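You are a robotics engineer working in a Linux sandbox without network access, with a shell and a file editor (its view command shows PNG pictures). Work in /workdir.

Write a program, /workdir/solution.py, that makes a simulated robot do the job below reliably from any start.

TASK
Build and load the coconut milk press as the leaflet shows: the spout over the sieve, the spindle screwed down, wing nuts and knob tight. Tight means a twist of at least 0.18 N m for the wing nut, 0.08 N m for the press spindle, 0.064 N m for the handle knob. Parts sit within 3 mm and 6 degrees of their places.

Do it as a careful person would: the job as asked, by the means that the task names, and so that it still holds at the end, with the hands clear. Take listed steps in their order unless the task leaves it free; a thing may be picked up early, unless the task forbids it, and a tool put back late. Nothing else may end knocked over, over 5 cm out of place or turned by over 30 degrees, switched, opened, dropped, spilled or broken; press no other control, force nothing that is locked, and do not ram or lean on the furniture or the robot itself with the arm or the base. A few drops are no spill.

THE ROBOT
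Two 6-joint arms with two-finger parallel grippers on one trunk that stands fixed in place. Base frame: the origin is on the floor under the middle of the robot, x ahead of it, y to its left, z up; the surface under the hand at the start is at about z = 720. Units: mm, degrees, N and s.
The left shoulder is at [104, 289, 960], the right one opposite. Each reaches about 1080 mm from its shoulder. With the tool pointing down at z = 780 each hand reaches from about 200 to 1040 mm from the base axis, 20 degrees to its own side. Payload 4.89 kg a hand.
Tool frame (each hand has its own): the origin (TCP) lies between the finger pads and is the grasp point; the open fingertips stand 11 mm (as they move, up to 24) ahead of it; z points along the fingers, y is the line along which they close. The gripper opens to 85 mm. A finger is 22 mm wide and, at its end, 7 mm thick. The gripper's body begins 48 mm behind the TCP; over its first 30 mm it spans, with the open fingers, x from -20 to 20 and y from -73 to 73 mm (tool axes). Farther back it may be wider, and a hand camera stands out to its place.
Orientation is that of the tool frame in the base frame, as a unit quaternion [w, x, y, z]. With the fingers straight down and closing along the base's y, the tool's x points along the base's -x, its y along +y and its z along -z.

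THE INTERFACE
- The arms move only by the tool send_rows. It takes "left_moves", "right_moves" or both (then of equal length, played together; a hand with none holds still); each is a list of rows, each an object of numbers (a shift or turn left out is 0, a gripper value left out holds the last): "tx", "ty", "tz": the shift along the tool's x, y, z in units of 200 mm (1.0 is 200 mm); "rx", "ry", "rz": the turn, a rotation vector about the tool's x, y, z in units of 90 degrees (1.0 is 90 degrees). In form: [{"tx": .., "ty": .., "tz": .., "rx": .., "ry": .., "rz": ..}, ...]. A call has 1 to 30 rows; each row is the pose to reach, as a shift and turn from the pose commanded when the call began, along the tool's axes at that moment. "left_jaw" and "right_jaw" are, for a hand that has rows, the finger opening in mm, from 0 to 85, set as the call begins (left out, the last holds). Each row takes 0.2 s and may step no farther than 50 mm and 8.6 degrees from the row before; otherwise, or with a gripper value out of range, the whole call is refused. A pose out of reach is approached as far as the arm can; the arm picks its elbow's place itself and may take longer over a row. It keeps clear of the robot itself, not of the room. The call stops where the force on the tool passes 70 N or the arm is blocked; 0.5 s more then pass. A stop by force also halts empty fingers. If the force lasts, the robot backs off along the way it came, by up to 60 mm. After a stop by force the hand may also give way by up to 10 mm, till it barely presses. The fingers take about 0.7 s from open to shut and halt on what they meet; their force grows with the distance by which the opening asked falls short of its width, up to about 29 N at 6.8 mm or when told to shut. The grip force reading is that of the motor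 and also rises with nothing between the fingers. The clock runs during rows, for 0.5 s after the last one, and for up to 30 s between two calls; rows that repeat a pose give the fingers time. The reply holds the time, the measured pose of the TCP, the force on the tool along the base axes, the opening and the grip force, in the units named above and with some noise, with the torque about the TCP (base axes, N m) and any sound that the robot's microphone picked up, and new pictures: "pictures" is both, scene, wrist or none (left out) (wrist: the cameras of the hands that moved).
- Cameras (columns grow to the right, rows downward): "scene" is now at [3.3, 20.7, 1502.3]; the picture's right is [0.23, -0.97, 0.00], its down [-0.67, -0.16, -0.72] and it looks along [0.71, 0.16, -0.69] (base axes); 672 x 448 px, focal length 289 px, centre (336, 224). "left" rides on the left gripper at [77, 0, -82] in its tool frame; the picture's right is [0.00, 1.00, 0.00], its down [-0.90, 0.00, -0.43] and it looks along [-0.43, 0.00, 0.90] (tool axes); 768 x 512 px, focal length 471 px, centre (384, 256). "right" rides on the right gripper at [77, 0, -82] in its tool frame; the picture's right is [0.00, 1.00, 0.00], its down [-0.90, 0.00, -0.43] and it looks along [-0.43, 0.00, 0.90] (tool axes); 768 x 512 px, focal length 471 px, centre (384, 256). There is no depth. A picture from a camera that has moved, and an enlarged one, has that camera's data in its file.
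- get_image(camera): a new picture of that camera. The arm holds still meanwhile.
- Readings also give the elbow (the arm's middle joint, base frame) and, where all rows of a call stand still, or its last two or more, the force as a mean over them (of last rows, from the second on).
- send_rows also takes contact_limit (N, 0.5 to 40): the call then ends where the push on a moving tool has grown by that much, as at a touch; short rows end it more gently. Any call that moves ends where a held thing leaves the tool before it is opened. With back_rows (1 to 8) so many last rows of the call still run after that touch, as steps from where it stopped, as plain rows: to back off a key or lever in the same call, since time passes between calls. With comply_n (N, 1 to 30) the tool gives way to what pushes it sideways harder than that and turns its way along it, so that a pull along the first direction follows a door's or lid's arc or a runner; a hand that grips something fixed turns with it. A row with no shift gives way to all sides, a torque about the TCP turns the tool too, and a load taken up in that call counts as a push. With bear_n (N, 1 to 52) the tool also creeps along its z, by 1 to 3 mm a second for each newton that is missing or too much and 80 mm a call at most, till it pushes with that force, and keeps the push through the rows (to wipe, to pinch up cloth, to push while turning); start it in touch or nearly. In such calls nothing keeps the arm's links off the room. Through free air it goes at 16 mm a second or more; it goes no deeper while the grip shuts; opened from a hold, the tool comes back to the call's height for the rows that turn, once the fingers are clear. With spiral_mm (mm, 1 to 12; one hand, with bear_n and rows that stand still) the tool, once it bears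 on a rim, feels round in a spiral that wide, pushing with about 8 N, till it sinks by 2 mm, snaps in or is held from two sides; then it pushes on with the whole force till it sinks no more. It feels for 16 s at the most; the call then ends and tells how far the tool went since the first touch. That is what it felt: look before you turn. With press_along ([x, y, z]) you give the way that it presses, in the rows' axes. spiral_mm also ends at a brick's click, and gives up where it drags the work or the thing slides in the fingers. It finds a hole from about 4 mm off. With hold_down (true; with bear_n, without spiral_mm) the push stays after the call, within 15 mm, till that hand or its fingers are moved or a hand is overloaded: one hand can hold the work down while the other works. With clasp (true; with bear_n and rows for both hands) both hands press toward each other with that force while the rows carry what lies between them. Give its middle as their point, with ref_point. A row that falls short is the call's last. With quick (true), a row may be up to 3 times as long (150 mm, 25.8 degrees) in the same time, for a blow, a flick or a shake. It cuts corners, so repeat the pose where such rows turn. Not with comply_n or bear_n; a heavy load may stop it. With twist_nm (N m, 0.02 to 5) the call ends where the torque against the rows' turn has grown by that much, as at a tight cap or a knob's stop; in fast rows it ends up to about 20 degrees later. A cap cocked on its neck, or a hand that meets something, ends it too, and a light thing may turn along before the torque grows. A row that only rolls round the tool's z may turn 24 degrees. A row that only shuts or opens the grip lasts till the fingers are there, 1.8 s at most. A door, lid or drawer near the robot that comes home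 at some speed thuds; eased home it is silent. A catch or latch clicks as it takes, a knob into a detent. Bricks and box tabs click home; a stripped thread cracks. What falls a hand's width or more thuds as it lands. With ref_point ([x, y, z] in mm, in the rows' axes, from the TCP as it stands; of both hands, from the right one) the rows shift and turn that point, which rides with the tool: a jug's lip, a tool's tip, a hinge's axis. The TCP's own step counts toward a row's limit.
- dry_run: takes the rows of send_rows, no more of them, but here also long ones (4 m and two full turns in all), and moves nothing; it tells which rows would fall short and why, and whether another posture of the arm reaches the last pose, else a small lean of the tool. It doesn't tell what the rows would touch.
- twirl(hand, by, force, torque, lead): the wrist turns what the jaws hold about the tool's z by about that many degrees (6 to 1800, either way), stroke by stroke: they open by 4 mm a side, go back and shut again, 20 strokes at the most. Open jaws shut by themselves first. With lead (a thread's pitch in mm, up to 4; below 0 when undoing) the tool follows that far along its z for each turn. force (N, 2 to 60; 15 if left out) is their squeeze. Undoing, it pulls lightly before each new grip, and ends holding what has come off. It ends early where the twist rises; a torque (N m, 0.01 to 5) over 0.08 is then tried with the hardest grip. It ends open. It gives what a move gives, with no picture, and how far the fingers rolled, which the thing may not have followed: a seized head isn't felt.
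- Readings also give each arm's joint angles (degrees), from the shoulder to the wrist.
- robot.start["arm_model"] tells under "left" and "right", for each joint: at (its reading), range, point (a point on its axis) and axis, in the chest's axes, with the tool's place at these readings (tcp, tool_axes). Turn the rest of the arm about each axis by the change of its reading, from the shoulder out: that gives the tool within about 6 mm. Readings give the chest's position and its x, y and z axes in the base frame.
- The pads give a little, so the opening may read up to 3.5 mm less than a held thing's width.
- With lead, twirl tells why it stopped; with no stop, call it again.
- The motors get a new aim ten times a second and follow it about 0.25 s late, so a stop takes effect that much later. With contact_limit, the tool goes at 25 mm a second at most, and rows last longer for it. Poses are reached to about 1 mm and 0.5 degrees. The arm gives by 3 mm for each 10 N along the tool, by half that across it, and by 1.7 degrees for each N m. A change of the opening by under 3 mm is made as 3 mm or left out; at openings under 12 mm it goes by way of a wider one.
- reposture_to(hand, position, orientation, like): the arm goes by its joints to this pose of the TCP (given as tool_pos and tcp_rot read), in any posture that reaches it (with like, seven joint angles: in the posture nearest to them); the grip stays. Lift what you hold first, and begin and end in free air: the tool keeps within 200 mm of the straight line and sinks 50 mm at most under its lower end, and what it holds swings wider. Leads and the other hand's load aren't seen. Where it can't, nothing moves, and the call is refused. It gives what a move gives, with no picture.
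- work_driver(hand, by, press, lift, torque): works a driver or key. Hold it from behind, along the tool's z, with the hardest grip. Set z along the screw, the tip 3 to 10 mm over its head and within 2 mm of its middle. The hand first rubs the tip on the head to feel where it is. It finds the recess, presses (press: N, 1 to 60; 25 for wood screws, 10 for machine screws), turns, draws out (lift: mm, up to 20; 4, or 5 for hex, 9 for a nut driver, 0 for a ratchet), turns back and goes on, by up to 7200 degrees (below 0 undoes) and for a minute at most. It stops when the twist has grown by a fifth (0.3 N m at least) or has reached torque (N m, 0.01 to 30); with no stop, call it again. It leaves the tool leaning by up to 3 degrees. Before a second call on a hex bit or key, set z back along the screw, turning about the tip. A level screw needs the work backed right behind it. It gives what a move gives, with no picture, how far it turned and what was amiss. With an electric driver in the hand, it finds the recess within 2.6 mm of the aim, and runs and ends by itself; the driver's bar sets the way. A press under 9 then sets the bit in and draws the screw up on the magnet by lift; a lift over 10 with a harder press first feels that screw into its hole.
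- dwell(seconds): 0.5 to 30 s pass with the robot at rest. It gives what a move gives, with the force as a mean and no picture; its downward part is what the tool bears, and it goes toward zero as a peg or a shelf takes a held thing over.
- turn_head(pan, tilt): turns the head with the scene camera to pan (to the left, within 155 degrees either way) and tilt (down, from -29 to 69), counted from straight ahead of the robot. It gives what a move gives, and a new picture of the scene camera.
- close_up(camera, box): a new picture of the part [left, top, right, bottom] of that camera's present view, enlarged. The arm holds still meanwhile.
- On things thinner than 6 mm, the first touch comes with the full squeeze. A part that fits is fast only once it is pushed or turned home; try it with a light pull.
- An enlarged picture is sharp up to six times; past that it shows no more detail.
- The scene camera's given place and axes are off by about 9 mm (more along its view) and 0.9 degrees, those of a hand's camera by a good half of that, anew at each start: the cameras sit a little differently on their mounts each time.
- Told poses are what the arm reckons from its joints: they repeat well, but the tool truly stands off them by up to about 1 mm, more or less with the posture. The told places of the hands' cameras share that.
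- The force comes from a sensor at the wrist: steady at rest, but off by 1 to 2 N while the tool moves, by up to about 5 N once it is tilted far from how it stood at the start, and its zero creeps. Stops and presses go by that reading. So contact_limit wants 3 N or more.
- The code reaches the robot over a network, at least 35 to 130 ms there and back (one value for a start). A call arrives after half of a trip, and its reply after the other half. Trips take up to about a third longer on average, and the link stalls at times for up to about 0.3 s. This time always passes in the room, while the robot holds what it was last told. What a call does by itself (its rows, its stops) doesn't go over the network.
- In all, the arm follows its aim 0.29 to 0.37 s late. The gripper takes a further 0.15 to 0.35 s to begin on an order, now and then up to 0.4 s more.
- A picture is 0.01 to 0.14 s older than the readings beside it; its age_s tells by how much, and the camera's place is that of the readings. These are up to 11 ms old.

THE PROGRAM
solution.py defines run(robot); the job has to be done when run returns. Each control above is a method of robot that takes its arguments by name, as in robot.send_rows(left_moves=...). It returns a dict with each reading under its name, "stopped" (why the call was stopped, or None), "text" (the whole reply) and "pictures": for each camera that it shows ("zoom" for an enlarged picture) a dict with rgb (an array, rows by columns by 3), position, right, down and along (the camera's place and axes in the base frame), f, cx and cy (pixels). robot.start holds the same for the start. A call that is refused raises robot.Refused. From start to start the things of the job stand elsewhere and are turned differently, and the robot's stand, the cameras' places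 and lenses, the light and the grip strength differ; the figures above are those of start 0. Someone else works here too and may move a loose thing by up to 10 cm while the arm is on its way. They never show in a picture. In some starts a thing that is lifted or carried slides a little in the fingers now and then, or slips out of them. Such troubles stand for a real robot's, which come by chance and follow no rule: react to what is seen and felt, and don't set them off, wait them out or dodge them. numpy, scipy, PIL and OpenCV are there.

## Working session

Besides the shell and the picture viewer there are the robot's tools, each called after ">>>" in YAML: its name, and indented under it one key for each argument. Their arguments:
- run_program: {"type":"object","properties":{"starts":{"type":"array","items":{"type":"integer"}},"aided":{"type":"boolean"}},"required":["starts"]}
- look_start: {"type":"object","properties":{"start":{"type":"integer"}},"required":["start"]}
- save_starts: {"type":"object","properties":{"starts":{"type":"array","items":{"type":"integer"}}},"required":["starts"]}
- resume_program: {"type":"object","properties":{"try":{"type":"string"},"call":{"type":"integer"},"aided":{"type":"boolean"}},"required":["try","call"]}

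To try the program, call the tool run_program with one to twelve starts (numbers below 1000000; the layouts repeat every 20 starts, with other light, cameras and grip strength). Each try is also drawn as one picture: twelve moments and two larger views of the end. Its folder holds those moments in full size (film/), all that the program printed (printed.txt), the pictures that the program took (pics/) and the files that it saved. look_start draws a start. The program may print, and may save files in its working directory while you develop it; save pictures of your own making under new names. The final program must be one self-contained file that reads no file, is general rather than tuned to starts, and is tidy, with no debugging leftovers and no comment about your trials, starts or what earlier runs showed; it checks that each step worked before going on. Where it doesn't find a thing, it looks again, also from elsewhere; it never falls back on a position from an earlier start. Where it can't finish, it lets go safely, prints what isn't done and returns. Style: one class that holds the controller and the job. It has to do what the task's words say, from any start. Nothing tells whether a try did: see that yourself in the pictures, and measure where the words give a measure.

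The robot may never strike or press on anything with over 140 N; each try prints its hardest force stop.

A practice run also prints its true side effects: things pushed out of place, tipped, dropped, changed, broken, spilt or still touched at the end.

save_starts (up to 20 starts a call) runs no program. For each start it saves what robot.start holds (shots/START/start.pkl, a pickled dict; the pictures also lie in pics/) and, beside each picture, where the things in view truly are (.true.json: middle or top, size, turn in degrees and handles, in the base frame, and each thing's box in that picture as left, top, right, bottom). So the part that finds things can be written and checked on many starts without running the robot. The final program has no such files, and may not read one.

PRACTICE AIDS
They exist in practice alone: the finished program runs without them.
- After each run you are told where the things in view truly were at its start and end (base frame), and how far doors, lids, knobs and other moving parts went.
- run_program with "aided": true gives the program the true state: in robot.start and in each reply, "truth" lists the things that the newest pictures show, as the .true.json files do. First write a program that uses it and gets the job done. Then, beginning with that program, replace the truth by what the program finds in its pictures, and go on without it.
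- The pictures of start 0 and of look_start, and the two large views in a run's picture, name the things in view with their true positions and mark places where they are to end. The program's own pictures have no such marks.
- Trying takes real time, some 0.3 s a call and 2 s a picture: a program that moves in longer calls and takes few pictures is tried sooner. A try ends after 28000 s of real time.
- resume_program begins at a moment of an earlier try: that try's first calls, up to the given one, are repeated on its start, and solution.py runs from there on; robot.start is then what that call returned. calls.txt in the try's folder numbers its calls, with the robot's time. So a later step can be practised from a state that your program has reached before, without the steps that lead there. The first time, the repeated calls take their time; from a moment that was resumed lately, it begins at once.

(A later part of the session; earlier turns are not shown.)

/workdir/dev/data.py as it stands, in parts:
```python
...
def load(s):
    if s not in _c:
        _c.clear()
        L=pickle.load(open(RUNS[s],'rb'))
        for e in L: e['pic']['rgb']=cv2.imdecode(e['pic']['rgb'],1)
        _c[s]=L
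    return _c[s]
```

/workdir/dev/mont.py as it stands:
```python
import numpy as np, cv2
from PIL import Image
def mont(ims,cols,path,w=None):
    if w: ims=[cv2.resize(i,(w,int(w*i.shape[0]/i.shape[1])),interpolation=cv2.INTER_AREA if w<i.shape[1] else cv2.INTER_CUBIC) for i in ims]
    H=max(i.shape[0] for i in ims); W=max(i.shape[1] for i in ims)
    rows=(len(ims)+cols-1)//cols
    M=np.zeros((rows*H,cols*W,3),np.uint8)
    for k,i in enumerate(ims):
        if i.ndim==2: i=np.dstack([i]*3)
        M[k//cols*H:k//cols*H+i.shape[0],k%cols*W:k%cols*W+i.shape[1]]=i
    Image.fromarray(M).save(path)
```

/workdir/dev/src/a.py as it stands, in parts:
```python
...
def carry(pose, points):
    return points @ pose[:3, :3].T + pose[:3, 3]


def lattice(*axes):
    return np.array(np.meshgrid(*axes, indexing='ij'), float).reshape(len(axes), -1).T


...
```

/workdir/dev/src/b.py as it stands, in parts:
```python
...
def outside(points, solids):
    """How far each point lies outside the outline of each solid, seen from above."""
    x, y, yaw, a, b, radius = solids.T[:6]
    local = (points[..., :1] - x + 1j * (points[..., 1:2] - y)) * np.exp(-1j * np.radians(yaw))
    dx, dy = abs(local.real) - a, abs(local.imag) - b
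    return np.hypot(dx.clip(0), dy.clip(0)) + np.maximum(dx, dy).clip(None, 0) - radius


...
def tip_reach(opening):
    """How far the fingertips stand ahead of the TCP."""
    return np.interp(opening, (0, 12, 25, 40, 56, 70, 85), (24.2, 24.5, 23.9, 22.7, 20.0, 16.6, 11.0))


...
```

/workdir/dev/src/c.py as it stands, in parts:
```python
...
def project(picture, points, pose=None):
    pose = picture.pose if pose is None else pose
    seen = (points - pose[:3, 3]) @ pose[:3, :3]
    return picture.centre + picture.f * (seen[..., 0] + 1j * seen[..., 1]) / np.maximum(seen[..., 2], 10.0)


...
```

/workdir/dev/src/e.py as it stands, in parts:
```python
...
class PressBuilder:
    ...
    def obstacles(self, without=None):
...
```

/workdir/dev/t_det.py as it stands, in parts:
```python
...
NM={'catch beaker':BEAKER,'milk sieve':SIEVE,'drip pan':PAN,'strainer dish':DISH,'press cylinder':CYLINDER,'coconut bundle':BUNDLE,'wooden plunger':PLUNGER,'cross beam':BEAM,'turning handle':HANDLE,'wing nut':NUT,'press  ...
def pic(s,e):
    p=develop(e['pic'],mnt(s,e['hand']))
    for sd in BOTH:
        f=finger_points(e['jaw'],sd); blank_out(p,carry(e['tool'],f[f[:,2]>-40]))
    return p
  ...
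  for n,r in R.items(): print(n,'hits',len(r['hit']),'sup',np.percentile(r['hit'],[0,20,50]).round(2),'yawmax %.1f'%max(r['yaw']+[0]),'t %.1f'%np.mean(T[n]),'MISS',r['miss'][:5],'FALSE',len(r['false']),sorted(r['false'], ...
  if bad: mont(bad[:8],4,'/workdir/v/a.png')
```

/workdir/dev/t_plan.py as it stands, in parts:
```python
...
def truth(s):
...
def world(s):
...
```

```bash
cd /workdir; cat dev/src/e.py | head -400
```

```text
# ------------------------------------------------------------------------------------------- the robot

class PressBuilder:
    """Drives the arms and cameras, keeps track of the things on the table, and does the job.
    A setback that calls for a new attempt is raised as a RuntimeError."""

    def __init__(self, robot):
        self.robot, self.readings = robot, robot.start
        self.arms = {name: describe_arm(name, robot.start) for name in SIDES}
        for arm in self.arms.values():
            arm.aim = self.tool(arm)
            arm.eye = inv(arm.aim) @ arm.camera.told
        self.stand = None
        self.holder = None
        self.trays = {}
        self.loose = []     # things that lie about, with poses in the base frame
        self.built = {}     # things on the stand by their step's name, with poses in the stand's frame
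        self.done = []

    # ---- readings and moves

    def reading(self, arm, name):
        return np.array(self.readings[f'{arm.name}_{name}'])

    def tool(self, arm):
        turn = Rotation.from_quat(np.roll(self.reading(arm, 'tcp_rot'), -1)).as_rotvec(degrees=True)
        return frame(self.reading(arm, 'tool_pos'), turn)

    def send(self, arm, poses, jaw=None, **options):
        """Takes the tool through the poses, one a row, and tells whether it got to the last."""
        arm.parked = False
        for first in range(0, len(poses), 30):
            some, rows, before = poses[first:first + 30], [], np.zeros(3)
            for pose in some:
                change = inv(arm.aim) @ pose
                turn = turn_of(change)
                before = turn - 360 * unit(turn) if norm(turn - before) > 180 else turn
                values = np.r_[change[:3, 3] / 200, before / 90].round(7).tolist()
                rows.append(dict(zip(('tx', 'ty', 'tz', 'rx', 'ry', 'rz'), values)))
            jaws = {f'{arm.name}_jaw': float(jaw)} if jaw is not None and first == 0 else {}
            self.readings = self.robot.send_rows(**{f'{arm.name}_moves': rows}, **jaws, **options)
            stopped = self.readings['stopped']
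            arm.aim = self.tool(arm) if stopped else some[-1]
            if arm.held and self.reading(arm, 'gripper_width') < arm.held.width - 2:
                arm.held = None
                raise RuntimeError('it slipped out of the fingers')
            if stopped:
                return False
        return True

    def move(self, arm, *goals, step=45, jaw=None):
        """Goes through free air from goal to goal in straight lines."""
        poses = [self.tool(arm)]
        for goal in goals:
            poses += path(arm, poses[-1], goal, step) + [goal]
        arm.aim = poses[0]
        if not self.send(arm, poses[1:], jaw):
            raise RuntimeError(f'the {arm.name} arm was stopped: {self.readings["stopped"]}')

    def travel(self, arm, goal, jaw=None):
        """Goes to the goal, no higher than it takes to pass over everything."""
        if not self.other(arm).parked and goal is not arm.home:
            self.park(self.other(arm))
        start, solids = self.tool(arm), self.obstacles()
        body = hand_points(max(self.reading(arm, 'gripper_width'), jaw or 0))
        if arm.held:
            body = np.vstack([body, carry(arm.held.pose, arm.held.part.hull)])
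        rises = [(pose[2, 3], needed_rise(carry(pose, body), solids, 12, 12))
                 for pose in [start] + path(arm, start, goal, 15)]
        height = max((z + rise for z, rise in rises if rise), default=0.0)
        corners = [raised(end, height - end[2, 3]) for end in (start, goal) if end[2, 3] < height]
        self.move(arm, *corners, goal, jaw=jaw)

    def other(self, arm):
        return next(one for one in self.arms.values() if one is not arm)

    def park(self, arm):
        self.travel(arm, arm.home, 85)
        arm.parked = True

    def lower(self, arm, goal, gently):
        """Goes down to the goal, slowly over the last stretch, and stops at a touch."""
        arm.aim = self.tool(arm)
        near = raised(goal, min(gently, arm.aim[2, 3] - goal[2, 3]))
        self.send(arm, path(arm, arm.aim, near, 5) + path(arm, near, goal, 1.5) + [goal], contact_limit=4)

    def lift(self, arm, height):
        self.move(arm, raised(self.tool(arm), height), step=12)

    def set_jaws(self, arm, opening):
        self.send(arm, [arm.aim], opening)
        return float(self.reading(arm, 'gripper_width'))

    def let_go(self, arm):
        held, arm.held = arm.held, None
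        self.set_jaws(arm, held.way.open)

    # ---- what stands where

    def press_solids(self, without=None):
        return np.vstack([STAND.solids] + [solids_at(thing.part.solids, thing.pose)
                                           for thing in self.built.values() if thing is not without])

    def back_of_work(self):
        """The far end of the stand and the trays, behind which the leaflet leans."""
        outlines = [carry(self.stand, lattice((-115, 115), (-140, 60), [0]))]
        outlines += [carry(tray, TRAY.edges[:, :3]) for tray in self.trays.values()]
        return np.vstack(outlines)[:, 0].max()

    def obstacles(self, without=None):
        solids = [solids_at(solid(0, 0, 2000, 2000), level(z=TABLE - 5))]
        solids += [solids_at(TRAY.solids, tray) for tray in self.trays.values()]
        solids += [solids_at(thing.part.solids, thing.pose) for thing in self.loose if thing is not without]
        if self.holder is not None:
            solids.append(solids_at(HOLDER, self.holder))
        if self.stand is not None:
            solids.append(solids_at(self.press_solids(without), self.stand))
            solids.append(solids_at(solid(0, 270, 100, 220), level(self.back_of_work() + 145, self.stand[1, 3], TABLE)))
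        return np.vstack(solids)

    def floor_at(self, pose):
        """The height of the surface under a pose."""
        heights = [TABLE]
        heights += [TABLE + TRAY_FLOOR for tray in self.trays.values()
                    if outside(pose[:3, 3], solids_at(TRAY.solids, tray)) < 0]
        if self.stand is not None:
            boards = solids_at(STAND.solids[:2], self.stand)
            heights += list(boards[outside(pose[:3, 3], boards) < 0, 8])
        return max(heights)

    def place_of(self, step):
        """Where a step's part has to end, centred on the part that takes it."""
        place = step.place.copy()
        if step.base:
            base = self.built[step.base].pose
            place[:2, 3] = base[:2, 3]
            if step.part is HANDLE:
                place = place @ level(yaw=wrap(yaw_of(base), SPINDLE.period))
        return self.stand @ place

    def seat_of(self, step):
        """Where a step's part is let go: at its place, or at the start of its thread."""
        screw = step.part.thread
        return raised(self.place_of(step), screw.turns * screw.pitch if screw else 0.0)

    # ---- looking

    def look(self, arm, part=None, pose=None):
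        """A picture of the hand's camera; enlarged to a part at its pose, if one is given."""
        if part is None:
            shot = self.robot.get_image(camera=arm.name)['pictures'][arm.name]
        else:
            pixels = project(arm.camera, carry(pose, part.hull), self.tool(arm) @ arm.eye @ arm.mount)
            rows, columns = arm.camera.free.shape
            half = np.clip(max(np.ptp(pixels.real) * rows / columns, np.ptp(pixels.imag)) / 2 + 35, rows / 9, rows / 2)
            half = np.array([half * columns / rows, half])
            middle = [(axis.min() + axis.max()) / 2 for axis in (pixels.real, pixels.imag)]
            middle = np.clip(middle, half, (columns, rows) - half)
            box = np.r_[middle - half, middle + half].round(1).clip(0).tolist()
            shot = self.robot.close_up(camera=arm.name, box=box)['pictures']['zoom']
        picture = develop(shot, arm.mount)
        picture.tool = picture.told @ inv(arm.eye)
        for side in BOTH:
            finger = finger_points(float(self.reading(arm, 'gripper_width')), side)
            blank_out(picture, carry(picture.tool, finger[finger[:, 2] > -15]))
            blank_out(picture, carry(picture.tool, finger[abs(finger[:, 2] + 30) < 20]))
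        if arm.held and part is None:
            blank_out(picture, carry(picture.tool @ arm.held.pose, arm.held.part.hull * 1.1))
        return picture

    def find_trays(self):
        """Finds the two teal trays roughly with the scene camera."""
        xs, ys = np.arange(350, 1150, 10), np.arange(-750, 750, 10)
        spots = lattice(xs, ys, [TABLE])
        for pan, tilt in ((0, 45), (15, 38), (-15, 52)):
            self.readings = self.robot.turn_head(pan=pan, tilt=tilt)
            picture = develop(self.readings['pictures']['scene'])
            colours, inside = sample(picture.rgb, project(picture, spots))
            teal = (has_tint(colours, TEAL) & inside).reshape(len(xs), len(ys))
            share = cv2.blur(teal.astype(np.float32), (29, 29), borderType=cv2.BORDER_CONSTANT).ravel()
            first = share.argmax()
            second = (share * (abs(spots[:, 1] - spots[first, 1]) > 400)).argmax()
            if share[second] > 0.3:
                right, left = sorted((first, second), key=lambda index: spots[index, 1])
                self.trays = {'left': level(*spots[left]), 'right': level(*spots[right])}
                return
        raise RuntimeError('the trays are not to be seen')

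    def find_stand(self, arm):
        """Looks for the stand between the trays, with whatever is built on it."""
        middle = level(*np.mean([tray[:3, 3] for tray in self.trays.values()], axis=0))
        for shift, roll in ((30, 0), (30, 120), (130, -60), (-70, 60)):
            self.travel(arm, viewpoint(arm, middle @ level(shift, 0, 60), 420, roll))
            picture = self.look(arm)
            for pose in detect(picture, STAND, middle, 220, lambda pose: TABLE):
                self.stand = pose
                if self.follow_stand(picture, (12, 12, 12)):
                    return
        raise RuntimeError('the stand is not to be seen')

    def follow_stand(self, picture, shift=(6, 6, 0), without=None):
        """Renews the stand's pose from a picture, and tells whether it is there."""
        edges = np.vstack([STAND.edges] + [edges_at(thing.part.edges, thing.pose)
                                           for thing in self.built.values() if thing is not without])
        edges = in_sight(edges, self.press_solids(), (inv(self.stand) @ picture.pose)[:3, 3])
        edges = edges[trace(picture, edges_at(edges, self.stand))[2]]
        if len(edges) < 40:
            return False
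        pose, support = fit(picture, edges, home_in(picture, edges, self.stand, shift, (0, 0, 2)), (2, 2, 1, 0, 0, 1))
        if support > 0.35:
            self.stand = pose
        return support > 0.35

    def calibrate_camera(self, arm):
        """Finds how the hand's camera sits on its mount, from pictures of the empty stand."""
        for rolls in ((-130, -45, 45, 130), (100, 20, -70, -150)):
            pictures, poses = [], []
            for roll, distance in zip(rolls, (310, 390, 310, 390)):
                self.travel(arm, viewpoint(arm, self.stand @ level(0, -20, 90), distance, roll))
                pictures.append(self.look(arm))
                rough = home_in(pictures[-1], STAND.edges, self.stand, (24, 24, 18), (0, 0, 3))
                poses.append(fit(pictures[-1], STAND.edges, rough, (5, 5, 5, 1, 1, 2))[0])
            pose, mount, support = calibrate(pictures, STAND.edges, poses)
            if support > 0.55:
                self.stand, arm.mount = pose, mount
                return
            self.find_stand(arm)
        raise RuntimeError(f'the {arm.name} camera does not agree with the arm')

    def survey(self, arm, middle, roll=0):
        """Looks at the table round a spot, and renews the places of the tray and of this hand's parts."""
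        self.travel(arm, viewpoint(arm, middle, 410, roll), 85)
        picture, tray = self.look(arm), self.trays[arm.name]
        if apart(middle, tray) < 50:
            self.trays[arm.name] = self.measure_tray(picture, tray)
        wanted = [step.part for step in STEPS if step.part.hand == arm.name and step.name not in self.built]
        for part in {id(part): part for part in wanted}.values():
            found = []
            for pose in detect(picture, part, level(*middle[:2, 3], TABLE + 2), 290, self.floor_at):
                if pose[0, 3] < self.back_of_work() + 20 and all(apart(pose, other) > 15 for other in found):
                    found.append(pose)
            if found:
                self.loose = [thing for thing in self.loose if thing.part is not part]
                self.loose += [Record(part=part, pose=pose) for pose in found[:sum(one is part for one in wanted)]]
            if found and part is SPINDLE:
                self.holder = found[0]

    @staticmethod
    def measure_tray(picture, tray):
        for shift, turn in ((8, 2), (80, 90)):
            rough = home_in(picture, TRAY.edges, tray, (shift, shift, 0), (0, 0, turn))
            pose, support = fit(picture, TRAY.edges, rough, (3, 3, 0, 0, 0, 1))
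            if support > 0.5:
                return pose
        return tray

    def find(self, part):
        """A loose part of this kind. Looks on its tray first, then all over the table."""
        arm = self.arms[part.hand]
        tray, side = self.trays[arm.name], SIDES[arm.name]
        front = level(-200) @ self.stand
        for middle, roll in ((tray, 0), (tray, 140), (self.stand, -60 * side), (self.stand, 120 * side), (front, 0),
                             (level(0, 200 * side) @ tray, 0), (self.trays[self.other(arm).name], 0)):
            self.survey(arm, middle, roll)
            things = [thing for thing in self.loose if thing.part is part]
            if things:
                return things[0]
        raise RuntimeError('it is not to be seen')

    def inspect(self, arm, step, turn):
        """Measures a part on the stand from where the hand is; its heading may be off by turn."""
        thing = self.built[step.name]
        if not self.follow_stand(self.look(arm), without=thing):
            self.find_stand(arm)
        expected = self.stand @ thing.pose
        picture = self.look(arm, thing.part, expected)
        edges = in_sight(thing.part.edges, solids_at(self.press_solids(thing), inv(thing.pose)),
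                         (inv(expected) @ picture.pose)[:3, 3])
        pose = measure(picture, Record(**{**vars(thing.part), 'edges': edges}), expected, (8, 8, 8), (0, 0, turn))
        if pose is None:
            del self.built[step.name]
            raise RuntimeError('it is not to be seen on the stand')
        thing.pose = inv(self.stand) @ pose
        return pose

    def measure_held(self, arm):
        """Renews the pose of the held part in the fingers, where it may have slid."""
        held = arm.held
        picture = self.look(arm, held.part, self.tool(arm) @ held.pose)
        pose = measure(picture, held.part, picture.tool @ held.pose, (12, 0, 12), (0, 16, 0), picture.tool)
        if pose is not None:
            held.pose = inv(picture.tool) @ pose

    # ---- handling

    def pick_up(self, thing, way, places):
        """Takes a loose thing so that it can go to one of the places. Gives the arm and the index of
        that place, or None where no grip is free."""
        part = thing.part
        own = self.arms[part.hand]
        for _ in range(3):
            for arm in (own, self.other(own)):
                plan = plan_carry(arm, part, way, thing.pose, places, self.obstacles(thing))
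                if plan:
                    break
            else:
                return None
            hold, index = plan
            self.travel(arm, raised(thing.pose @ hold, part.height - way.tips + 35), way.open)
            seen = measure(self.look(arm, part, thing.pose), part, thing.pose, (8, 8, 4), (0, 0, part.period / 2))
            if seen is None:
                self.forget(thing)
                raise RuntimeError('it is no longer where it was seen')
            change, thing.pose = inv(thing.pose) @ seen, seen
            if norm(change[:3, 3]) < 4 and norm(turn_of(change)) < 6:
                break
        goal = thing.pose @ hold
        self.move(arm, raised(goal, part.height - way.tips + 6))
        self.lower(arm, goal, 3)
        self.forget(thing)
        tool = self.tool(arm)
        if tool[2, 3] > goal[2, 3] + 2.5:
            raise RuntimeError('the fingers met something on the way down')
        width = self.set_jaws(arm, way.squeeze)
        if abs(width - way.width) > 2.5:
            self.set_jaws(arm, way.open)
            raise RuntimeError('the fingers did not close on it')
        arm.held = Record(part=part, way=way, pose=inv(tool) @ thing.pose, width=width, source=thing.pose)
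        self.lift(arm, 28)
        return arm, index

    def forget(self, thing):
        self.loose = [other for other in self.loose if other is not thing]

    def free_spots(self, part, near, without=None):
        """Poses on the part's tray where it and the fingers have room, the nearest first."""
        tray, solids = self.trays[part.hand], self.obstacles(without)
        spots = carry(tray, lattice(ticks(110, 10), ticks(120, 10), [TRAY_FLOOR]))
        poses = [level(*spot, yaw_of(near)) for spot in sorted(spots, key=lambda spot: norm(spot - near[:3, 3]))]
        room = np.vstack([part.hull[::4], [(0, 0, 0)]])
        return [pose for pose in poses if not needed_rise(carry(pose, room), solids, 24, 0)][:8]

    def set_down(self, arm, spot):
        """Puts the held part down at a free spot."""
        held = arm.held
        self.travel(arm, raised(spot @ inv(held.pose), 30))
        self.measure_held(arm)
        self.move(arm, raised(spot @ inv(held.pose), 28))
        self.lower(arm, raised(spot @ inv(held.pose), -2), 8)
        self.let_go(arm)
        self.loose.append(Record(part=held.part, pose=spot))
        self.lift(arm, held.part.height - held.way.tips + 15)

    def fetch(self, step):
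        """Takes a step's part, after shifting it where it lies too close to something. Gives the arm
        and the turn of the part on its seat."""
        part = step.part
        thing = self.find(part)
        turns = [level(yaw=yaw) for yaw in range(0, 360, SPINDLE.period if part is HANDLE else part.period or 15)]
        if part is NUT:
            turns = [level(yaw=yaw) for yaw in range(0, 360, 15)]
        places = [self.seat_of(step) @ turn for turn in turns]
        taken = self.pick_up(thing, part.grip, places)
        if not taken and part.high_grip:
            spots = self.free_spots(part, thing.pose, thing)
            shifted = self.pick_up(thing, part.high_grip, spots)
            if shifted:
                self.set_down(shifted[0], spots[shifted[1]])
                taken = self.pick_up(self.loose[-1], part.grip, places)
        if not taken:
            self.forget(thing)
            raise RuntimeError('no hand can get at it')
        return taken[0], turns[taken[1]]

    def put_in(self, arm, step, turn):
        """Brings the held part onto its seat and lets go."""
        held, part = arm.held, step.part
        for _ in range(3):
            self.travel(arm, raised(self.seat_of(step) @ turn @ inv(held.pose), part.entry + 25))
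            self.measure_held(arm)
            if not self.follow_stand(self.look(arm)):
                self.find_stand(arm)
                continue
            goal = self.seat_of(step) @ turn @ inv(held.pose)
            fall = needed_rise(carry(goal, held.way.points), self.obstacles(), 2.5, 1.5)
            if fall > part.fall + 2 or posture(arm, goal)[1] < 2 or abs(posture(arm, goal)[0]) > ROLL_LIMIT + 6:
                raise RuntimeError('it lies badly in the fingers')
            self.move(arm, raised(goal, max(part.entry, fall) + 5))
            self.lower(arm, raised(goal, fall or -2), part.entry + 5)
            if self.tool(arm)[2, 3] > goal[2, 3] + fall + 2:
                self.feel_in(arm)
            if self.tool(arm)[2, 3] < goal[2, 3] + fall + 2:
                self.let_go(arm)
                self.built[step.name] = Record(part=part, pose=inv(self.stand) @ self.seat_of(step) @ turn)
                self.lift(arm, max(part.height - held.way.tips, 10) + 35)
                return
            self.lift(arm, part.entry + 5)
        raise RuntimeError('it does not go into its place')

    def feel_in(self, arm):
```

```bash
cd /workdir; sed -n 400,530p dev/src/e.py; cat dev/t_plan.py; cat last.sh; ls runs | tail -5
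```

```text
    def feel_in(self, arm):
        """Presses the held part lightly and feels round for the way in."""
        self.send(arm, [arm.aim] * 2, bear_n=6, spiral_mm=3, press_along=(-arm.aim[2, :3]).round(4).tolist())
        arm.aim = self.tool(arm)

    def twist(self, arm, axis):
        """The torque about the vertical through a pose that acts on the hand."""
        lever = (self.tool(arm)[:3, 3] - axis[:3, 3]) / 1000
        return (self.reading(arm, 'wrist_torque') + np.cross(lever, self.reading(arm, 'contact_force')))[2]

    def screw_down(self, step):
        """Runs a part down its thread, stroke by stroke, and tightens it by the twist that is felt."""
        thing, part, screw, way = self.built[step.name], step.part, step.part.thread, step.part.grip

        def planned(arms):
            place = self.stand @ level(*thing.pose[:2, 3], step.place[2, 3])
            plan = plan_turning(arms, part, place, self.obstacles(thing))
            if plan is None:
                raise RuntimeError('no hand can turn it')
            return plan

        arm = planned([self.arms['right'], self.arms['left']]).arm
        self.travel(arm, viewpoint(arm, raised(self.stand @ thing.pose, part.height), 170, 0), way.open)
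        yaw = yaw_of(self.inspect(arm, step, part.period / 2))
        plan = planned([arm])

        def stance(heading, height):
            return plan.axis @ level(z=height, yaw=heading) @ plan.hold

        def swing(start, end, heights, rate, **options):
            count = int(abs(end - start) / (rate if plan.upright else min(rate, 8))) + 1
            steps = zip(np.linspace(start, end, count + 1), np.linspace(*heights, count + 1))
            return self.send(arm, [stance(*one) for one in steps][1:], **options)

        heading, turned, snug = None, 0.0, False
        while turned < 360 * (screw.turns + 3):
            start = plan.first - (plan.first - yaw) % 180 if part is NUT else plan.first
            end = max(plan.last, start - 45) if snug else plan.last
            feed = 0.0 if snug else screw.pitch * (start - end) / 360 + 0.3
            if heading is None:
                self.travel(arm, raised(stance(start, feed), 42), way.open)
                self.lower(arm, stance(start, feed), 3)
                if self.tool(arm)[2, 3] > stance(start, feed)[2, 3] + 2:
                    raise RuntimeError('the fingers met something on the way down')
            else:
                self.send(arm, [stance(heading, 0.3)])
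                swing(heading, start, (0.3, feed + 0.3), 23.5)
            idle = self.twist(arm, plan.axis)
            if abs(self.set_jaws(arm, way.squeeze) - way.width) > 3:
                self.set_jaws(arm, way.open)
                raise RuntimeError('the fingers did not close on it')
            if snug:
                for heading in np.arange(start - 3, end - 1, -3):
                    self.send(arm, [stance(heading, 0.3)])
                    if self.twist(arm, plan.axis) - idle > screw.twist:
                        self.set_jaws(arm, way.open)
                        self.lift(arm, 42)
                        return arm
                snug = False
            else:
                near_end = turned + start - end > 360 * screw.turns - 150
                snug = not swing(start, end, (feed + 0.3, 0.3), 8 if near_end else 23.5, twist_nm=screw.snug)
            heading = start - (start + 10 - yaw_of(self.tool(arm))) % 360 + 10
            turned, yaw = turned + start - heading, yaw - (start - heading)
            self.set_jaws(arm, way.open)
        raise RuntimeError('it does not get tight')

    # ---- the job

    def check(self, arm, step, place, turn):
        """Looks whether a part sits at a place."""
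        self.built[step.name].pose[2, 3] = (inv(self.stand) @ place(step))[2, 3]
        pose = self.inspect(arm, step, turn)
        off = inv(place(step)) @ pose
        askew = abs(wrap(yaw_of(off), step.part.period)) if step.part is PAN else 0.0
        if norm(off[:3, 3]) > 2.6 or max(tilt_of(off), askew) > 4.5:
            raise RuntimeError(f'it sits {norm(off[:3, 3]):.1f} mm and {max(tilt_of(off), askew):.0f} degrees off')

    def do(self, step):
        if step.name not in self.built:
            arm, turn = self.fetch(step)
            self.put_in(arm, step, turn)
            self.check(arm, step, self.seat_of, 8 if step.part.period else 0)
        if step.part.thread:
            arm = self.screw_down(step)
            self.travel(arm, viewpoint(arm, raised(self.place_of(step), step.part.height), 170, 0))
            self.check(arm, step, self.place_of, step.part.period / 2)

    def clear_hands(self):
        """Puts down what the hands hold and takes them up and away from the work."""
        for arm in self.arms.values():
            if arm.held:
                self.set_down(arm, arm.held.source)
            if not arm.parked:
                self.lift(arm, 40)

    def prepare(self):
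        for arm in self.arms.values():
            self.park(arm)
        self.find_trays()
        self.find_stand(self.arms['right'])
        for name in ('right', 'left'):
            self.calibrate_camera(self.arms[name])
            self.survey(self.arms[name], self.trays[name])

    def run(self):
        try:
            self.prepare()
            for step in STEPS:
                for attempts_left in range(4, -1, -1):
                    try:
                        self.do(step)
                        break
                    except RuntimeError as setback:
                        print(f'{step.name}: {setback}')
                        if not attempts_left:
                            raise
                        self.clear_hands()
                self.done.append(step.name)
        except RuntimeError as setback:
            print(f'Gave up: {setback}')
            self.clear_hands()
        for arm in self.arms.values():
            self.park(arm)
        missing = [step.name for step in STEPS if step.name not in self.done]
        print('Not done: ' + ', '.join(missing) if missing else 'The press is built and loaded.')


def run(robot):
    PressBuilder(robot).run()
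import time,pickle,sys,glob,json
exec(''.join(open(f'/workdir/dev/src/{k}.py').read() for k in 'abcde'))
NM={'catch beaker':BEAKER,'milk sieve':SIEVE,'drip pan':PAN,'strainer dish':DISH,'press cylinder':CYLINDER,'coconut bundle':BUNDLE,'wooden plunger':PLUNGER,'cross beam':BEAM,'turning handle':HANDLE,'wing nut':NUT,'press spindle':SPINDLE,'handle knob':KNOB}
def truth(s):
    T={}
    for f in glob.glob(f'/workdir/shots/{s}/pics/*.true.json'):
        t=json.load(open(f)); t=t['things'] if isinstance(t,dict) else t
        for x in t: T[x['name'],tuple(x['centre']) if x['name']=='wing nut' else 0]=x
    f=glob.glob(f'/workdir/runs/02[23]_start{s+20}/log.pkl')
    if f:
        for e in pickle.load(open(f[0],'rb')):
            for x in e['truth']: T.setdefault((x['name'],tuple(x['centre']) if x['name']=='wing nut' else 0),x)
    return list(T.values())
def tp(t):
    P=level(*t['centre'][:2],724 if t['foot_top_z'][0]>722 else 720,t['yaw'])
    return P@level(0,{'drip pan':17,'press stand':40}.get(t['name'],0))
def world(s):
    B=PressBuilder(Record(start=pickle.load(open(f'/workdir/shots/{s}/start.pkl','rb'))))
    for t in truth(s):
        if t['name']=='press stand': B.stand=tp(t)
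        elif 'tray' in t['name'] and 'teal' in t['name']: B.trays['left' if 'press' in t['name'] else 'right']=level(*t['centre'][:2],720,t['yaw'])
        elif t['name'] in NM: B.loose.append(Record(part=NM[t['name']],pose=tp(t)))
        if t['name']=='press spindle': B.holder=tp(t)
    if 'right' not in B.trays: B.trays['right']=level(*B.holder[:2,3],720,yaw_of(B.holder))@level(85,5)
    return B
if __name__=='__main__':
  for s in [int(a) for a in sys.argv[1:]] or range(20):
    B=world(s); out=[]; t0=time.time()
    for st in STEPS:
        part=st.part; th=[t for t in B.loose if t.part is part]
        turns=[level(yaw=y) for y in range(0,360,60 if part is HANDLE else 15 if part is NUT else part.period or 15)]
        txt=st.name.split()[-1][:4]+':'
        if th:
            th=th[0]; places=[B.seat_of(st)@t for t in turns]
            for arm in (B.arms[part.hand],B.other(B.arms[part.hand])):
                pl=plan_carry(arm,part,part.grip,th.pose,places,B.obstacles(th))
                if pl: break
            if pl:
                h=pl[0]; txt+=('' if arm.name==part.hand else arm.name[0].upper())+'%d'%round(-np.degrees(np.arcsin(h[2,0])))+('o' if part is BEAM and abs(h[0,3])>30 else '')
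            else:
                sp=B.free_spots(part,th.pose,th) if part.high_grip else []
                pl=sp and plan_carry(B.arms[part.hand],part,part.high_grip,th.pose,sp,B.obstacles(th))
                txt+='shift%d'%apart(sp[pl[1]],th.pose) if pl else 'NONE'
            B.forget(th)
        th=B.built[st.name]=Record(part=part,pose=st.place.copy())
        if part.thread:
            pl=plan_turning([B.arms['right'],B.arms['left']],part,B.stand@st.place,B.obstacles(th))
            txt+='/NONE' if pl is None else '/%s%s%s'%(pl.arm.name[0],'s%d'%round(tilt_of(pl.axis)) if tilt_of(pl.axis)>.5 else '','' if pl.upright else 'c%d_%d'%(round(180-tilt_of(pl.hold)),pl.first-pl.last))
        out.append(txt)
    print(s,' '.join(out),'%.0fs'%(time.time()-t0),flush=True)
R=$(ls -d /workdir/runs/* | tail -1); echo $R; sed -e 's/ q=.*, \(-*[0-9.]*\)\] stop=/ j7=\1 /' $R/printed.txt | cut -c1-${1:-220}; tail -1 $R/calls.txt; ls $R/pics | grep png | sed 's/.png//' | tr '\n' ' '
023_start28
023_start32
023_start35
023_start37
023_start38
```

View /workdir/start0/pics/000_scene.png

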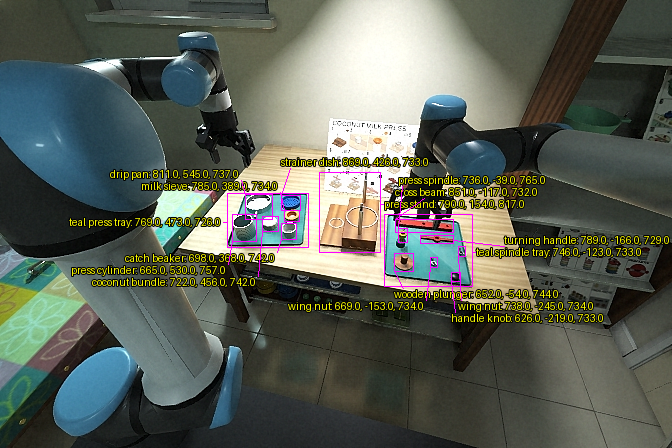

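```bash
cd /workdir/dev; cat > t_map.py <<'EOF'
import sys
from t_plan import *
def draw(s):
    B=world(s); S=B.obstacles()
    c=B.trays['right'][:2,3]
    xs=np.arange(220,-220,-1.0)+c[0]; ys=np.arange(220,-220,-1.0)+c[1]
    P=lattice(xs,ys,[0]); d=outside(P,S)
    ins=(d<0)&(d>-S[:,6])
    h=np.max(np.where(ins,S[:,8],0),1).reshape(len(xs),len(ys))
    im=cv2.applyColorMap(np.clip((h-715)*6,0,255).astype(np.uint8),cv2.COLORMAP_VIRIDIS)
    cv2.putText(im,str(s),(5,25),0,.8,(255,255,255),2)
    return im
ims=[draw(int(a)) for a in sys.argv[1:]]
while len(ims)%4: ims.append(ims[0]*0)
cv2.imwrite('/workdir/v/a.png',np.vstack([np.hstack(ims[i:i+4]) for i in range(0,len(ims),4)]))
EOF
python3 t_map.py 4 5 18 2 6 1 7 9 11 14 15 16
```

```text
(no output)
```

View /workdir/v/a.png

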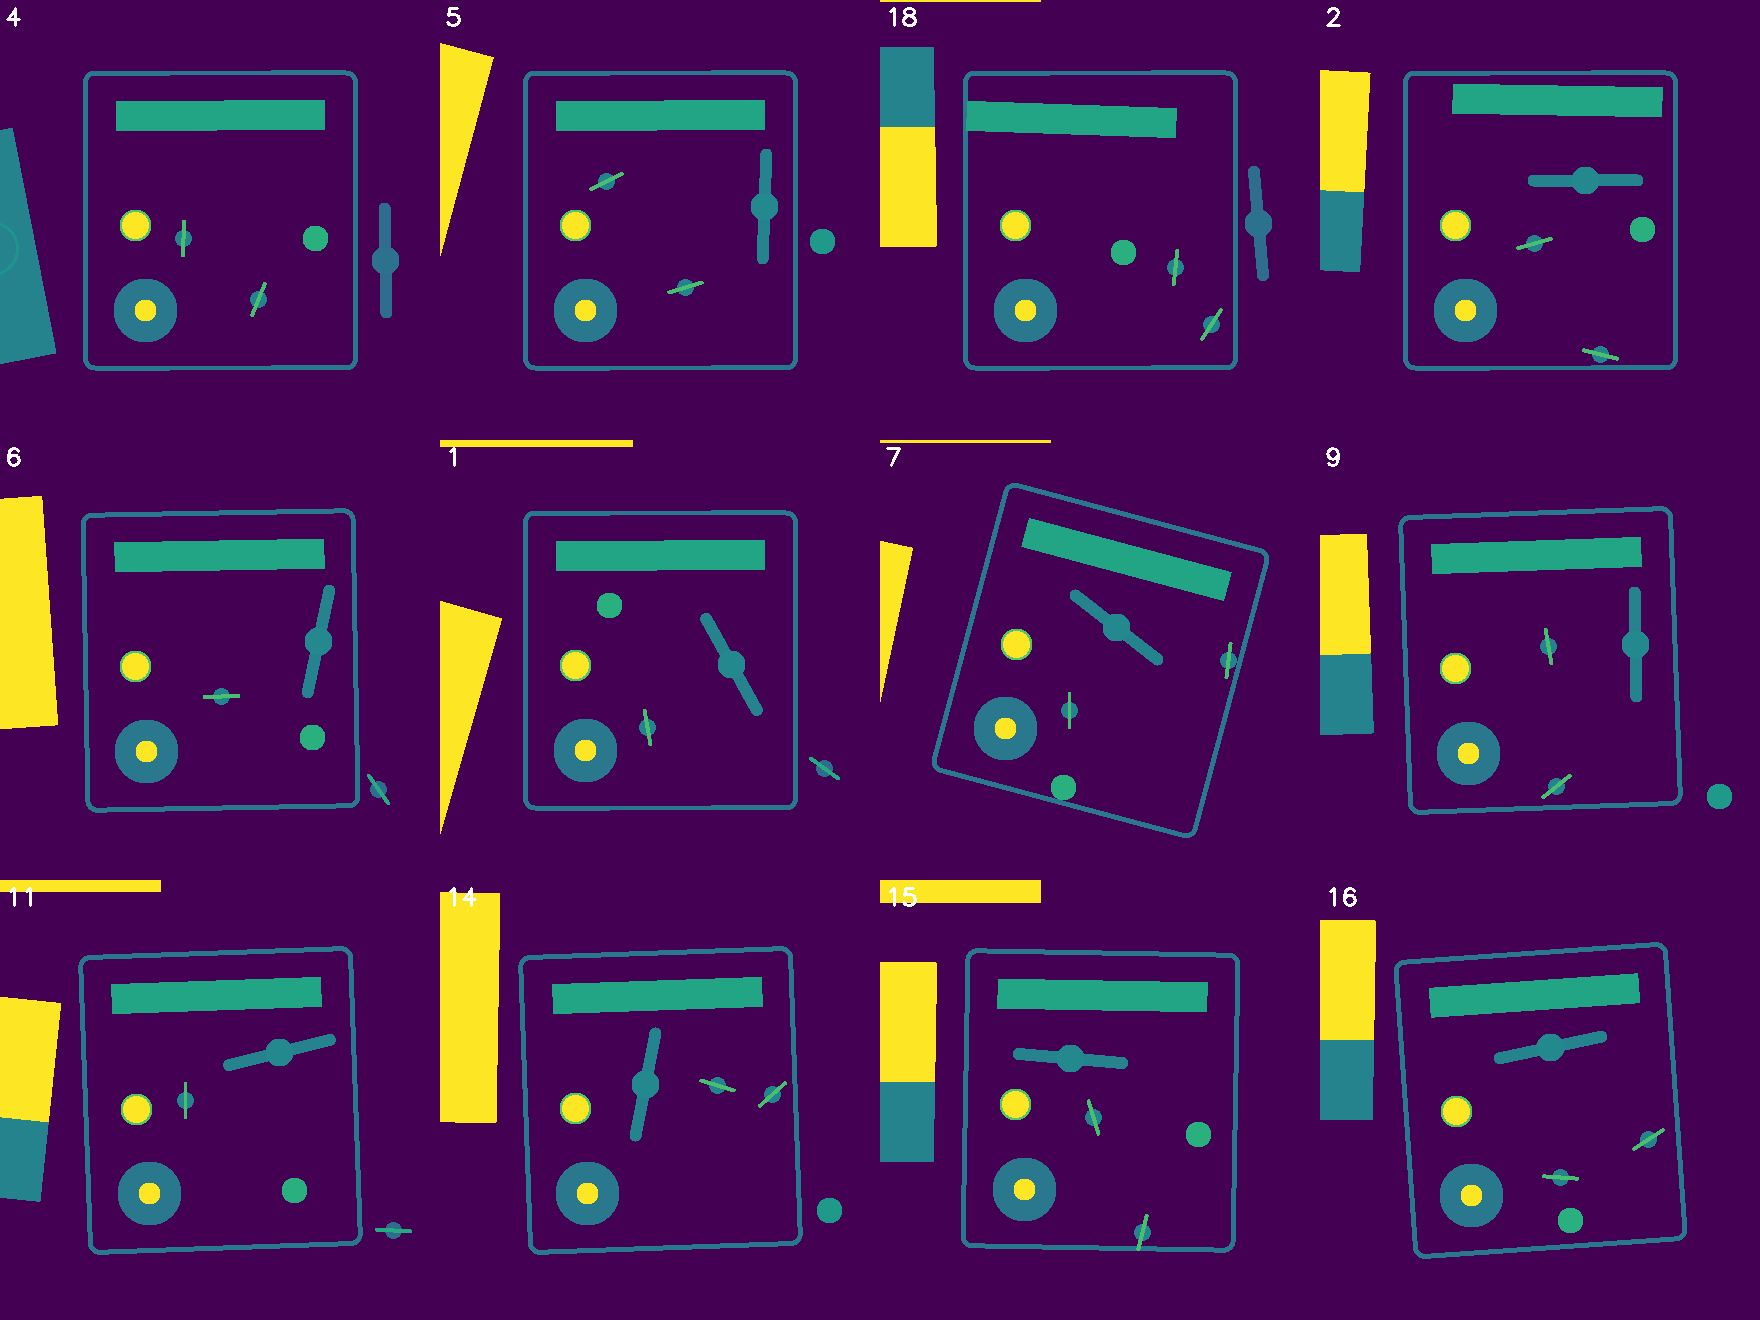

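```bash
cd /workdir/dev; cat data.py; sed -n 1,60p t_det.py; python3 - <<'EOF'
from t_plan import *
for s in range(20):
    T=truth(s)
    print(s,[ (t['name'][5:10],t['centre'][:2],t['yaw'],t['size']) for t in T if 'teal' in t['name'] and 'spindle' in t['name']], sorted(set(NM)-{t['name'] for t in T}))
EOF
```

```text
import pickle, glob, cv2, numpy as np
RUNS={int(p.split('start')[1].split('/')[0]):p for p in glob.glob('/workdir/runs/02[23]_start*/log.pkl')}
_c={}
def load(s):
    if s not in _c:
        _c.clear()
        L=pickle.load(open(RUNS[s],'rb'))
        for e in L: e['pic']['rgb']=cv2.imdecode(e['pic']['rgb'],1)
        _c[s]=L
    return _c[s]
import time,pickle,sys
exec(''.join(open(f'/workdir/dev/src/{k}.py').read() for k in 'abc'))
from data import *
sv=pickle.load(open('ba3.pkl','rb')); X=sv['X']; prior=sv['prior']
mnt=lambda s,h:frame(X[('mount',s,h)][:3],X[('mount',s,h)][3:])
NM={'catch beaker':BEAKER,'milk sieve':SIEVE,'drip pan':PAN,'strainer dish':DISH,'press cylinder':CYLINDER,'coconut bundle':BUNDLE,'wooden plunger':PLUNGER,'cross beam':BEAM,'turning handle':HANDLE,'wing nut':NUT,'press spindle':SPINDLE,'handle knob':KNOB,'press stand':STAND}
def pic(s,e):
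    p=develop(e['pic'],mnt(s,e['hand']))
    for sd in BOTH:
        f=finger_points(e['jaw'],sd); blank_out(p,carry(e['tool'],f[f[:,2]>-40]))
    return p
from mont import mont
def over(p,raw,edges,pose,crop=None):
    im=raw.copy(); px,_,sh,_=trace(p,edges_at(edges,pose))
    if crop:
        c=project(p,pose[:3,3]+[0,0,10]); k=200/(crop*pixels_per_mm(p,pose[:3,3]))
        im=cv2.warpAffine(im,np.array([[k,0,200-k*(c.real-.5)],[0,k,200-k*(c.imag-.5)]]),(400,400),flags=cv2.INTER_CUBIC); px=(px-c)*k+200.5+200.5j
    for q in px[sh]: cv2.circle(im,(int((q.real-.5)*16),int((q.imag-.5)*16)),18,(0,255,0),-1,cv2.LINE_AA,4)
    return im
if __name__=='__main__':
  bad=[]
  for P in NM.values(): P.support=.3
  R={};T={}
  for s in [int(a) for a in sys.argv[1:]] or sorted(RUNS):
    L=load(s)
    for e in L:
        if not(e['tag'].startswith('tray') or e['tag']=='stand0'): continue
        h=e['hand']; p=pic(s,e)
        for n,part in NM.items():
            if (n=='press stand')!=(e['tag']=='stand0') or getattr(part,'hand',h)!=h: continue
            tr=[prior[k]@level(*X[k]) for k in prior if k[1]==s and k[2]==h and k[3]==n]
            if not tr: continue
            mid=level(780,tr[0][1,3]+30,722)
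            fl=lambda P:min(tr,key=lambda t:apart(t,P))[2,3]
            t0=time.time(); F=[f for f in detect(p,part,mid,280,fl) if f[0,3]<970][:part.count+1]; T.setdefault(n,[]).append(time.time()-t0)
            vis=[t for t in tr if (lambda q:q[2].sum()/q[3].sum()>.8)(trace(p,edges_at(part.edges,t)))]
            r=R.setdefault(n,dict(hit=[],miss=[],false=[],yaw=[]))
            for t in vis:
                m=[f for f in F if apart(f,t)<3]
                if m:
                    r['hit'].append(fit(p,part.edges,m[0],(1,1,0,0,0,0))[1])
                    if part.period: r['yaw'].append(abs(wrap(yaw_of(m[0])-yaw_of(t),part.period)))
                    if part.period and r['yaw'][-1]>4: bad.append(over(p,e['pic']['rgb'],part.edges,m[0],100 if part is PAN else 30))
                else: bad.append(over(p,e['pic']['rgb'],part.edges,t,100)); r['miss'].append((s,e['tag'],round(fit(p,part.edges,t,(1,1,0,0,0,1))[1],2)))
            for i,f in enumerate(F):
                if min(apart(f,t) for t in tr)>15: r['false'].append((s,e['tag'],i,f[:2,3].round().tolist(),round(float(fit(p,part.edges,f,(1,1,0,0,0,0))[1]),2)))
  for n,r in R.items(): print(n,'hits',len(r['hit']),'sup',np.percentile(r['hit'],[0,20,50]).round(2),'yawmax %.1f'%max(r['yaw']+[0]),'t %.1f'%np.mean(T[n]),'MISS',r['miss'][:5],'FALSE',len(r['false']),sorted(r['false'],key=lambda f:-f[-1])[:3])
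  if bad: mont(bad[:8],4,'/workdir/v/a.png')
0 [('spind', [746.0, -123.0], -86.0, [275.0, 300.0, 26.0])] []
1 [('spind', [798.0, -246.0], -90.0, [275.0, 300.0, 26.0])] []
2 [('spind', [748.0, -146.0], -90.0, [275.0, 300.0, 26.0])] []
3 [('spind', [748.0, -246.0], -90.0, [275.0, 300.0, 26.0])] []
4 [('spind', [798.0, -346.0], -90.0, [275.0, 300.0, 26.0])] []
5 [('spind', [748.0, -146.0], -90.0, [275.0, 300.0, 26.0])] []
6 [('spind', [705.0, -292.0], -89.0, [275.0, 300.0, 26.0])] []
7 [('spind', [697.0, -255.0], -105.0, [275.0, 300.0, 26.0])] []
8 [('spind', [785.0, -349.0], -88.0, [275.0, 300.0, 26.0])] []
9 [('spind', [809.0, -282.0], -88.0, [275.0, 300.0, 26.0])] []
10 [('spind', [815.0, -236.0], -91.0, [275.0, 300.0, 26.0])] []
11 [('spind', [710.0, -289.0], -88.0, [275.0, 300.0, 26.0])] []
12 [('spind', [799.0, -293.0], -95.0, [275.0, 300.0, 26.0])] []
13 [('spind', [700.0, -354.0], -98.0, [275.0, 300.0, 26.0])] []
14 [('spind', [683.0, -340.0], -88.0, [275.0, 300.0, 26.0])] []
15 [('spind', [647.0, -300.0], -91.0, [275.0, 300.0, 26.0])] []
16 [('spind', [742.0, -339.0], -86.0, [275.0, 300.0, 26.0])] []
17 [('spind', [813.0, -309.0], -89.0, [275.0, 300.0, 26.0])] []
18 [('spind', [848.0, -196.0], -90.0, [275.0, 300.0, 26.0])] []
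19 [('spind', [694.0, -288.0], -92.0, [275.0, 300.0, 26.0])] []
```

```bash
cd /workdir/dev; python3 - <<'EOF'
from data import *
from mont import mont
ims=[]
for s in (24,25,38,27,35,22):
    L=load(s)
    es=[e for e in L if e['tag'].startswith('tray') and e['hand']=='right']
    ims.append(es[0]['pic']['rgb'].copy())
mont(ims,3,'/workdir/v/a.png',640)
EOF
```

```text
(no output)
```

View /workdir/v/a.png

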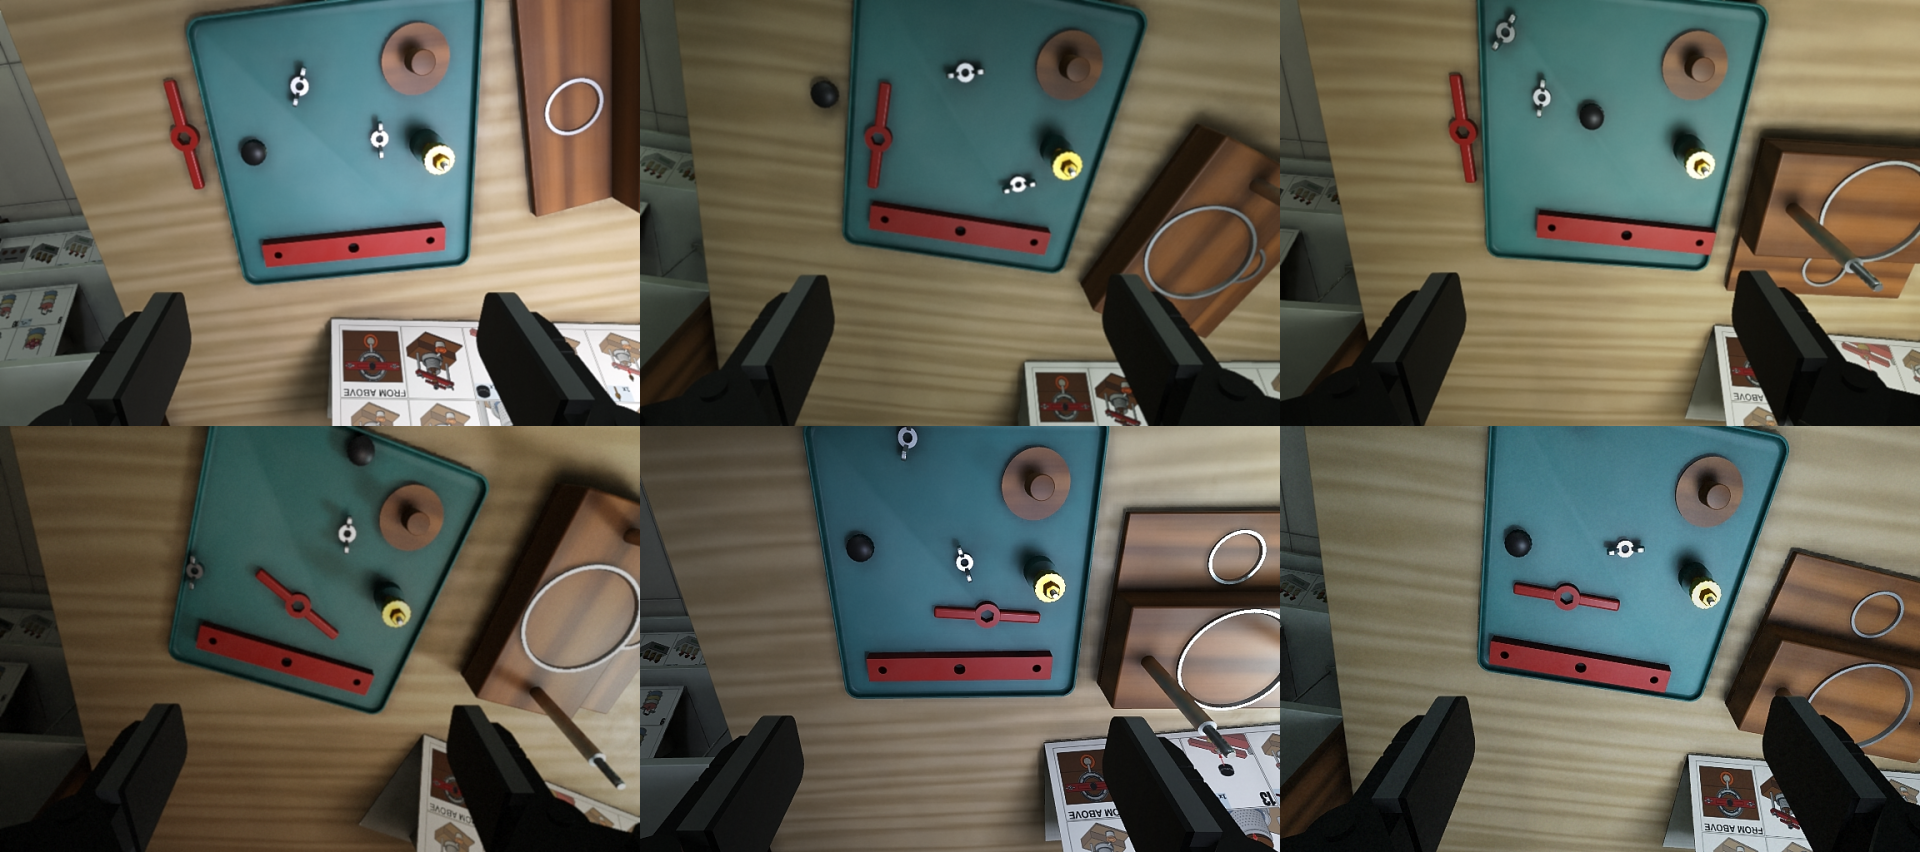

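```bash
cd /workdir/dev; python3 - <<'EOF'
from t_det import *
L=load(24)
es=[e for e in L if e['tag'].startswith('tray') and e['hand']=='right']
e=es[0]; p=pic(24,e); im=(255*(e['pic']['rgb']/255.)**.55).astype(np.uint8)
k=4; x0,y0=520,330
big=cv2.resize(im[y0:,x0:],None,fx=k,fy=k,interpolation=cv2.INTER_CUBIC)
tip=tip_reach(e['jaw']); pad=e['jaw']/2
def P(q):
    z=project(p,carry(e['tool'],np.array([q],float)))[0]; return (int((z.real-x0)*k),int((z.imag-y0)*k))
for x,c in ((11,(0,255,0)),(7,(0,0,255))):
  for d in (0,7,10,14):
    for h in (0,5,10,15,20,30): cv2.circle(big,P((x,pad+d,tip-h)),3,c,-1)
cv2.imwrite('/workdir/v/a.png',big)
from t_plan import truth
for s in (18,15,7,2): print([(t['name'],t['centre'],t['foot_top_z'],t.get('tilt')) for t in truth(s) if t['name'] in('cross beam','wing nut')])
EOF
```

```text
[('cross beam', [949.0, -167.0, 732.0], [724.0, 740.0], 0), ('wing nut', [801.0, -271.0, 734.0], [724.0, 745.0], 0), ('wing nut', [744.0, -307.0, 734.0], [724.0, 745.0], 0)]
[('cross beam', [752.0, -302.0, 732.0], [724.0, 740.0], 0), ('wing nut', [630.0, -293.0, 734.0], [724.0, 745.0], 0), ('wing nut', [515.0, -342.0, 735.0], [723.0, 746.0], 2)]
[('cross beam', [798.0, -281.0, 732.0], [724.0, 740.0], 0), ('wing nut', [647.0, -224.0, 734.0], [724.0, 745.0], 0), ('wing nut', [697.0, -383.0, 734.0], [724.0, 745.0], 0)]
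[('cross beam', [868.0, -163.0, 732.0], [724.0, 740.0], 0), ('wing nut', [725.0, -140.0, 734.0], [724.0, 745.0], 0), ('wing nut', [614.0, -206.0, 734.0], [724.0, 745.0], 0)]
```

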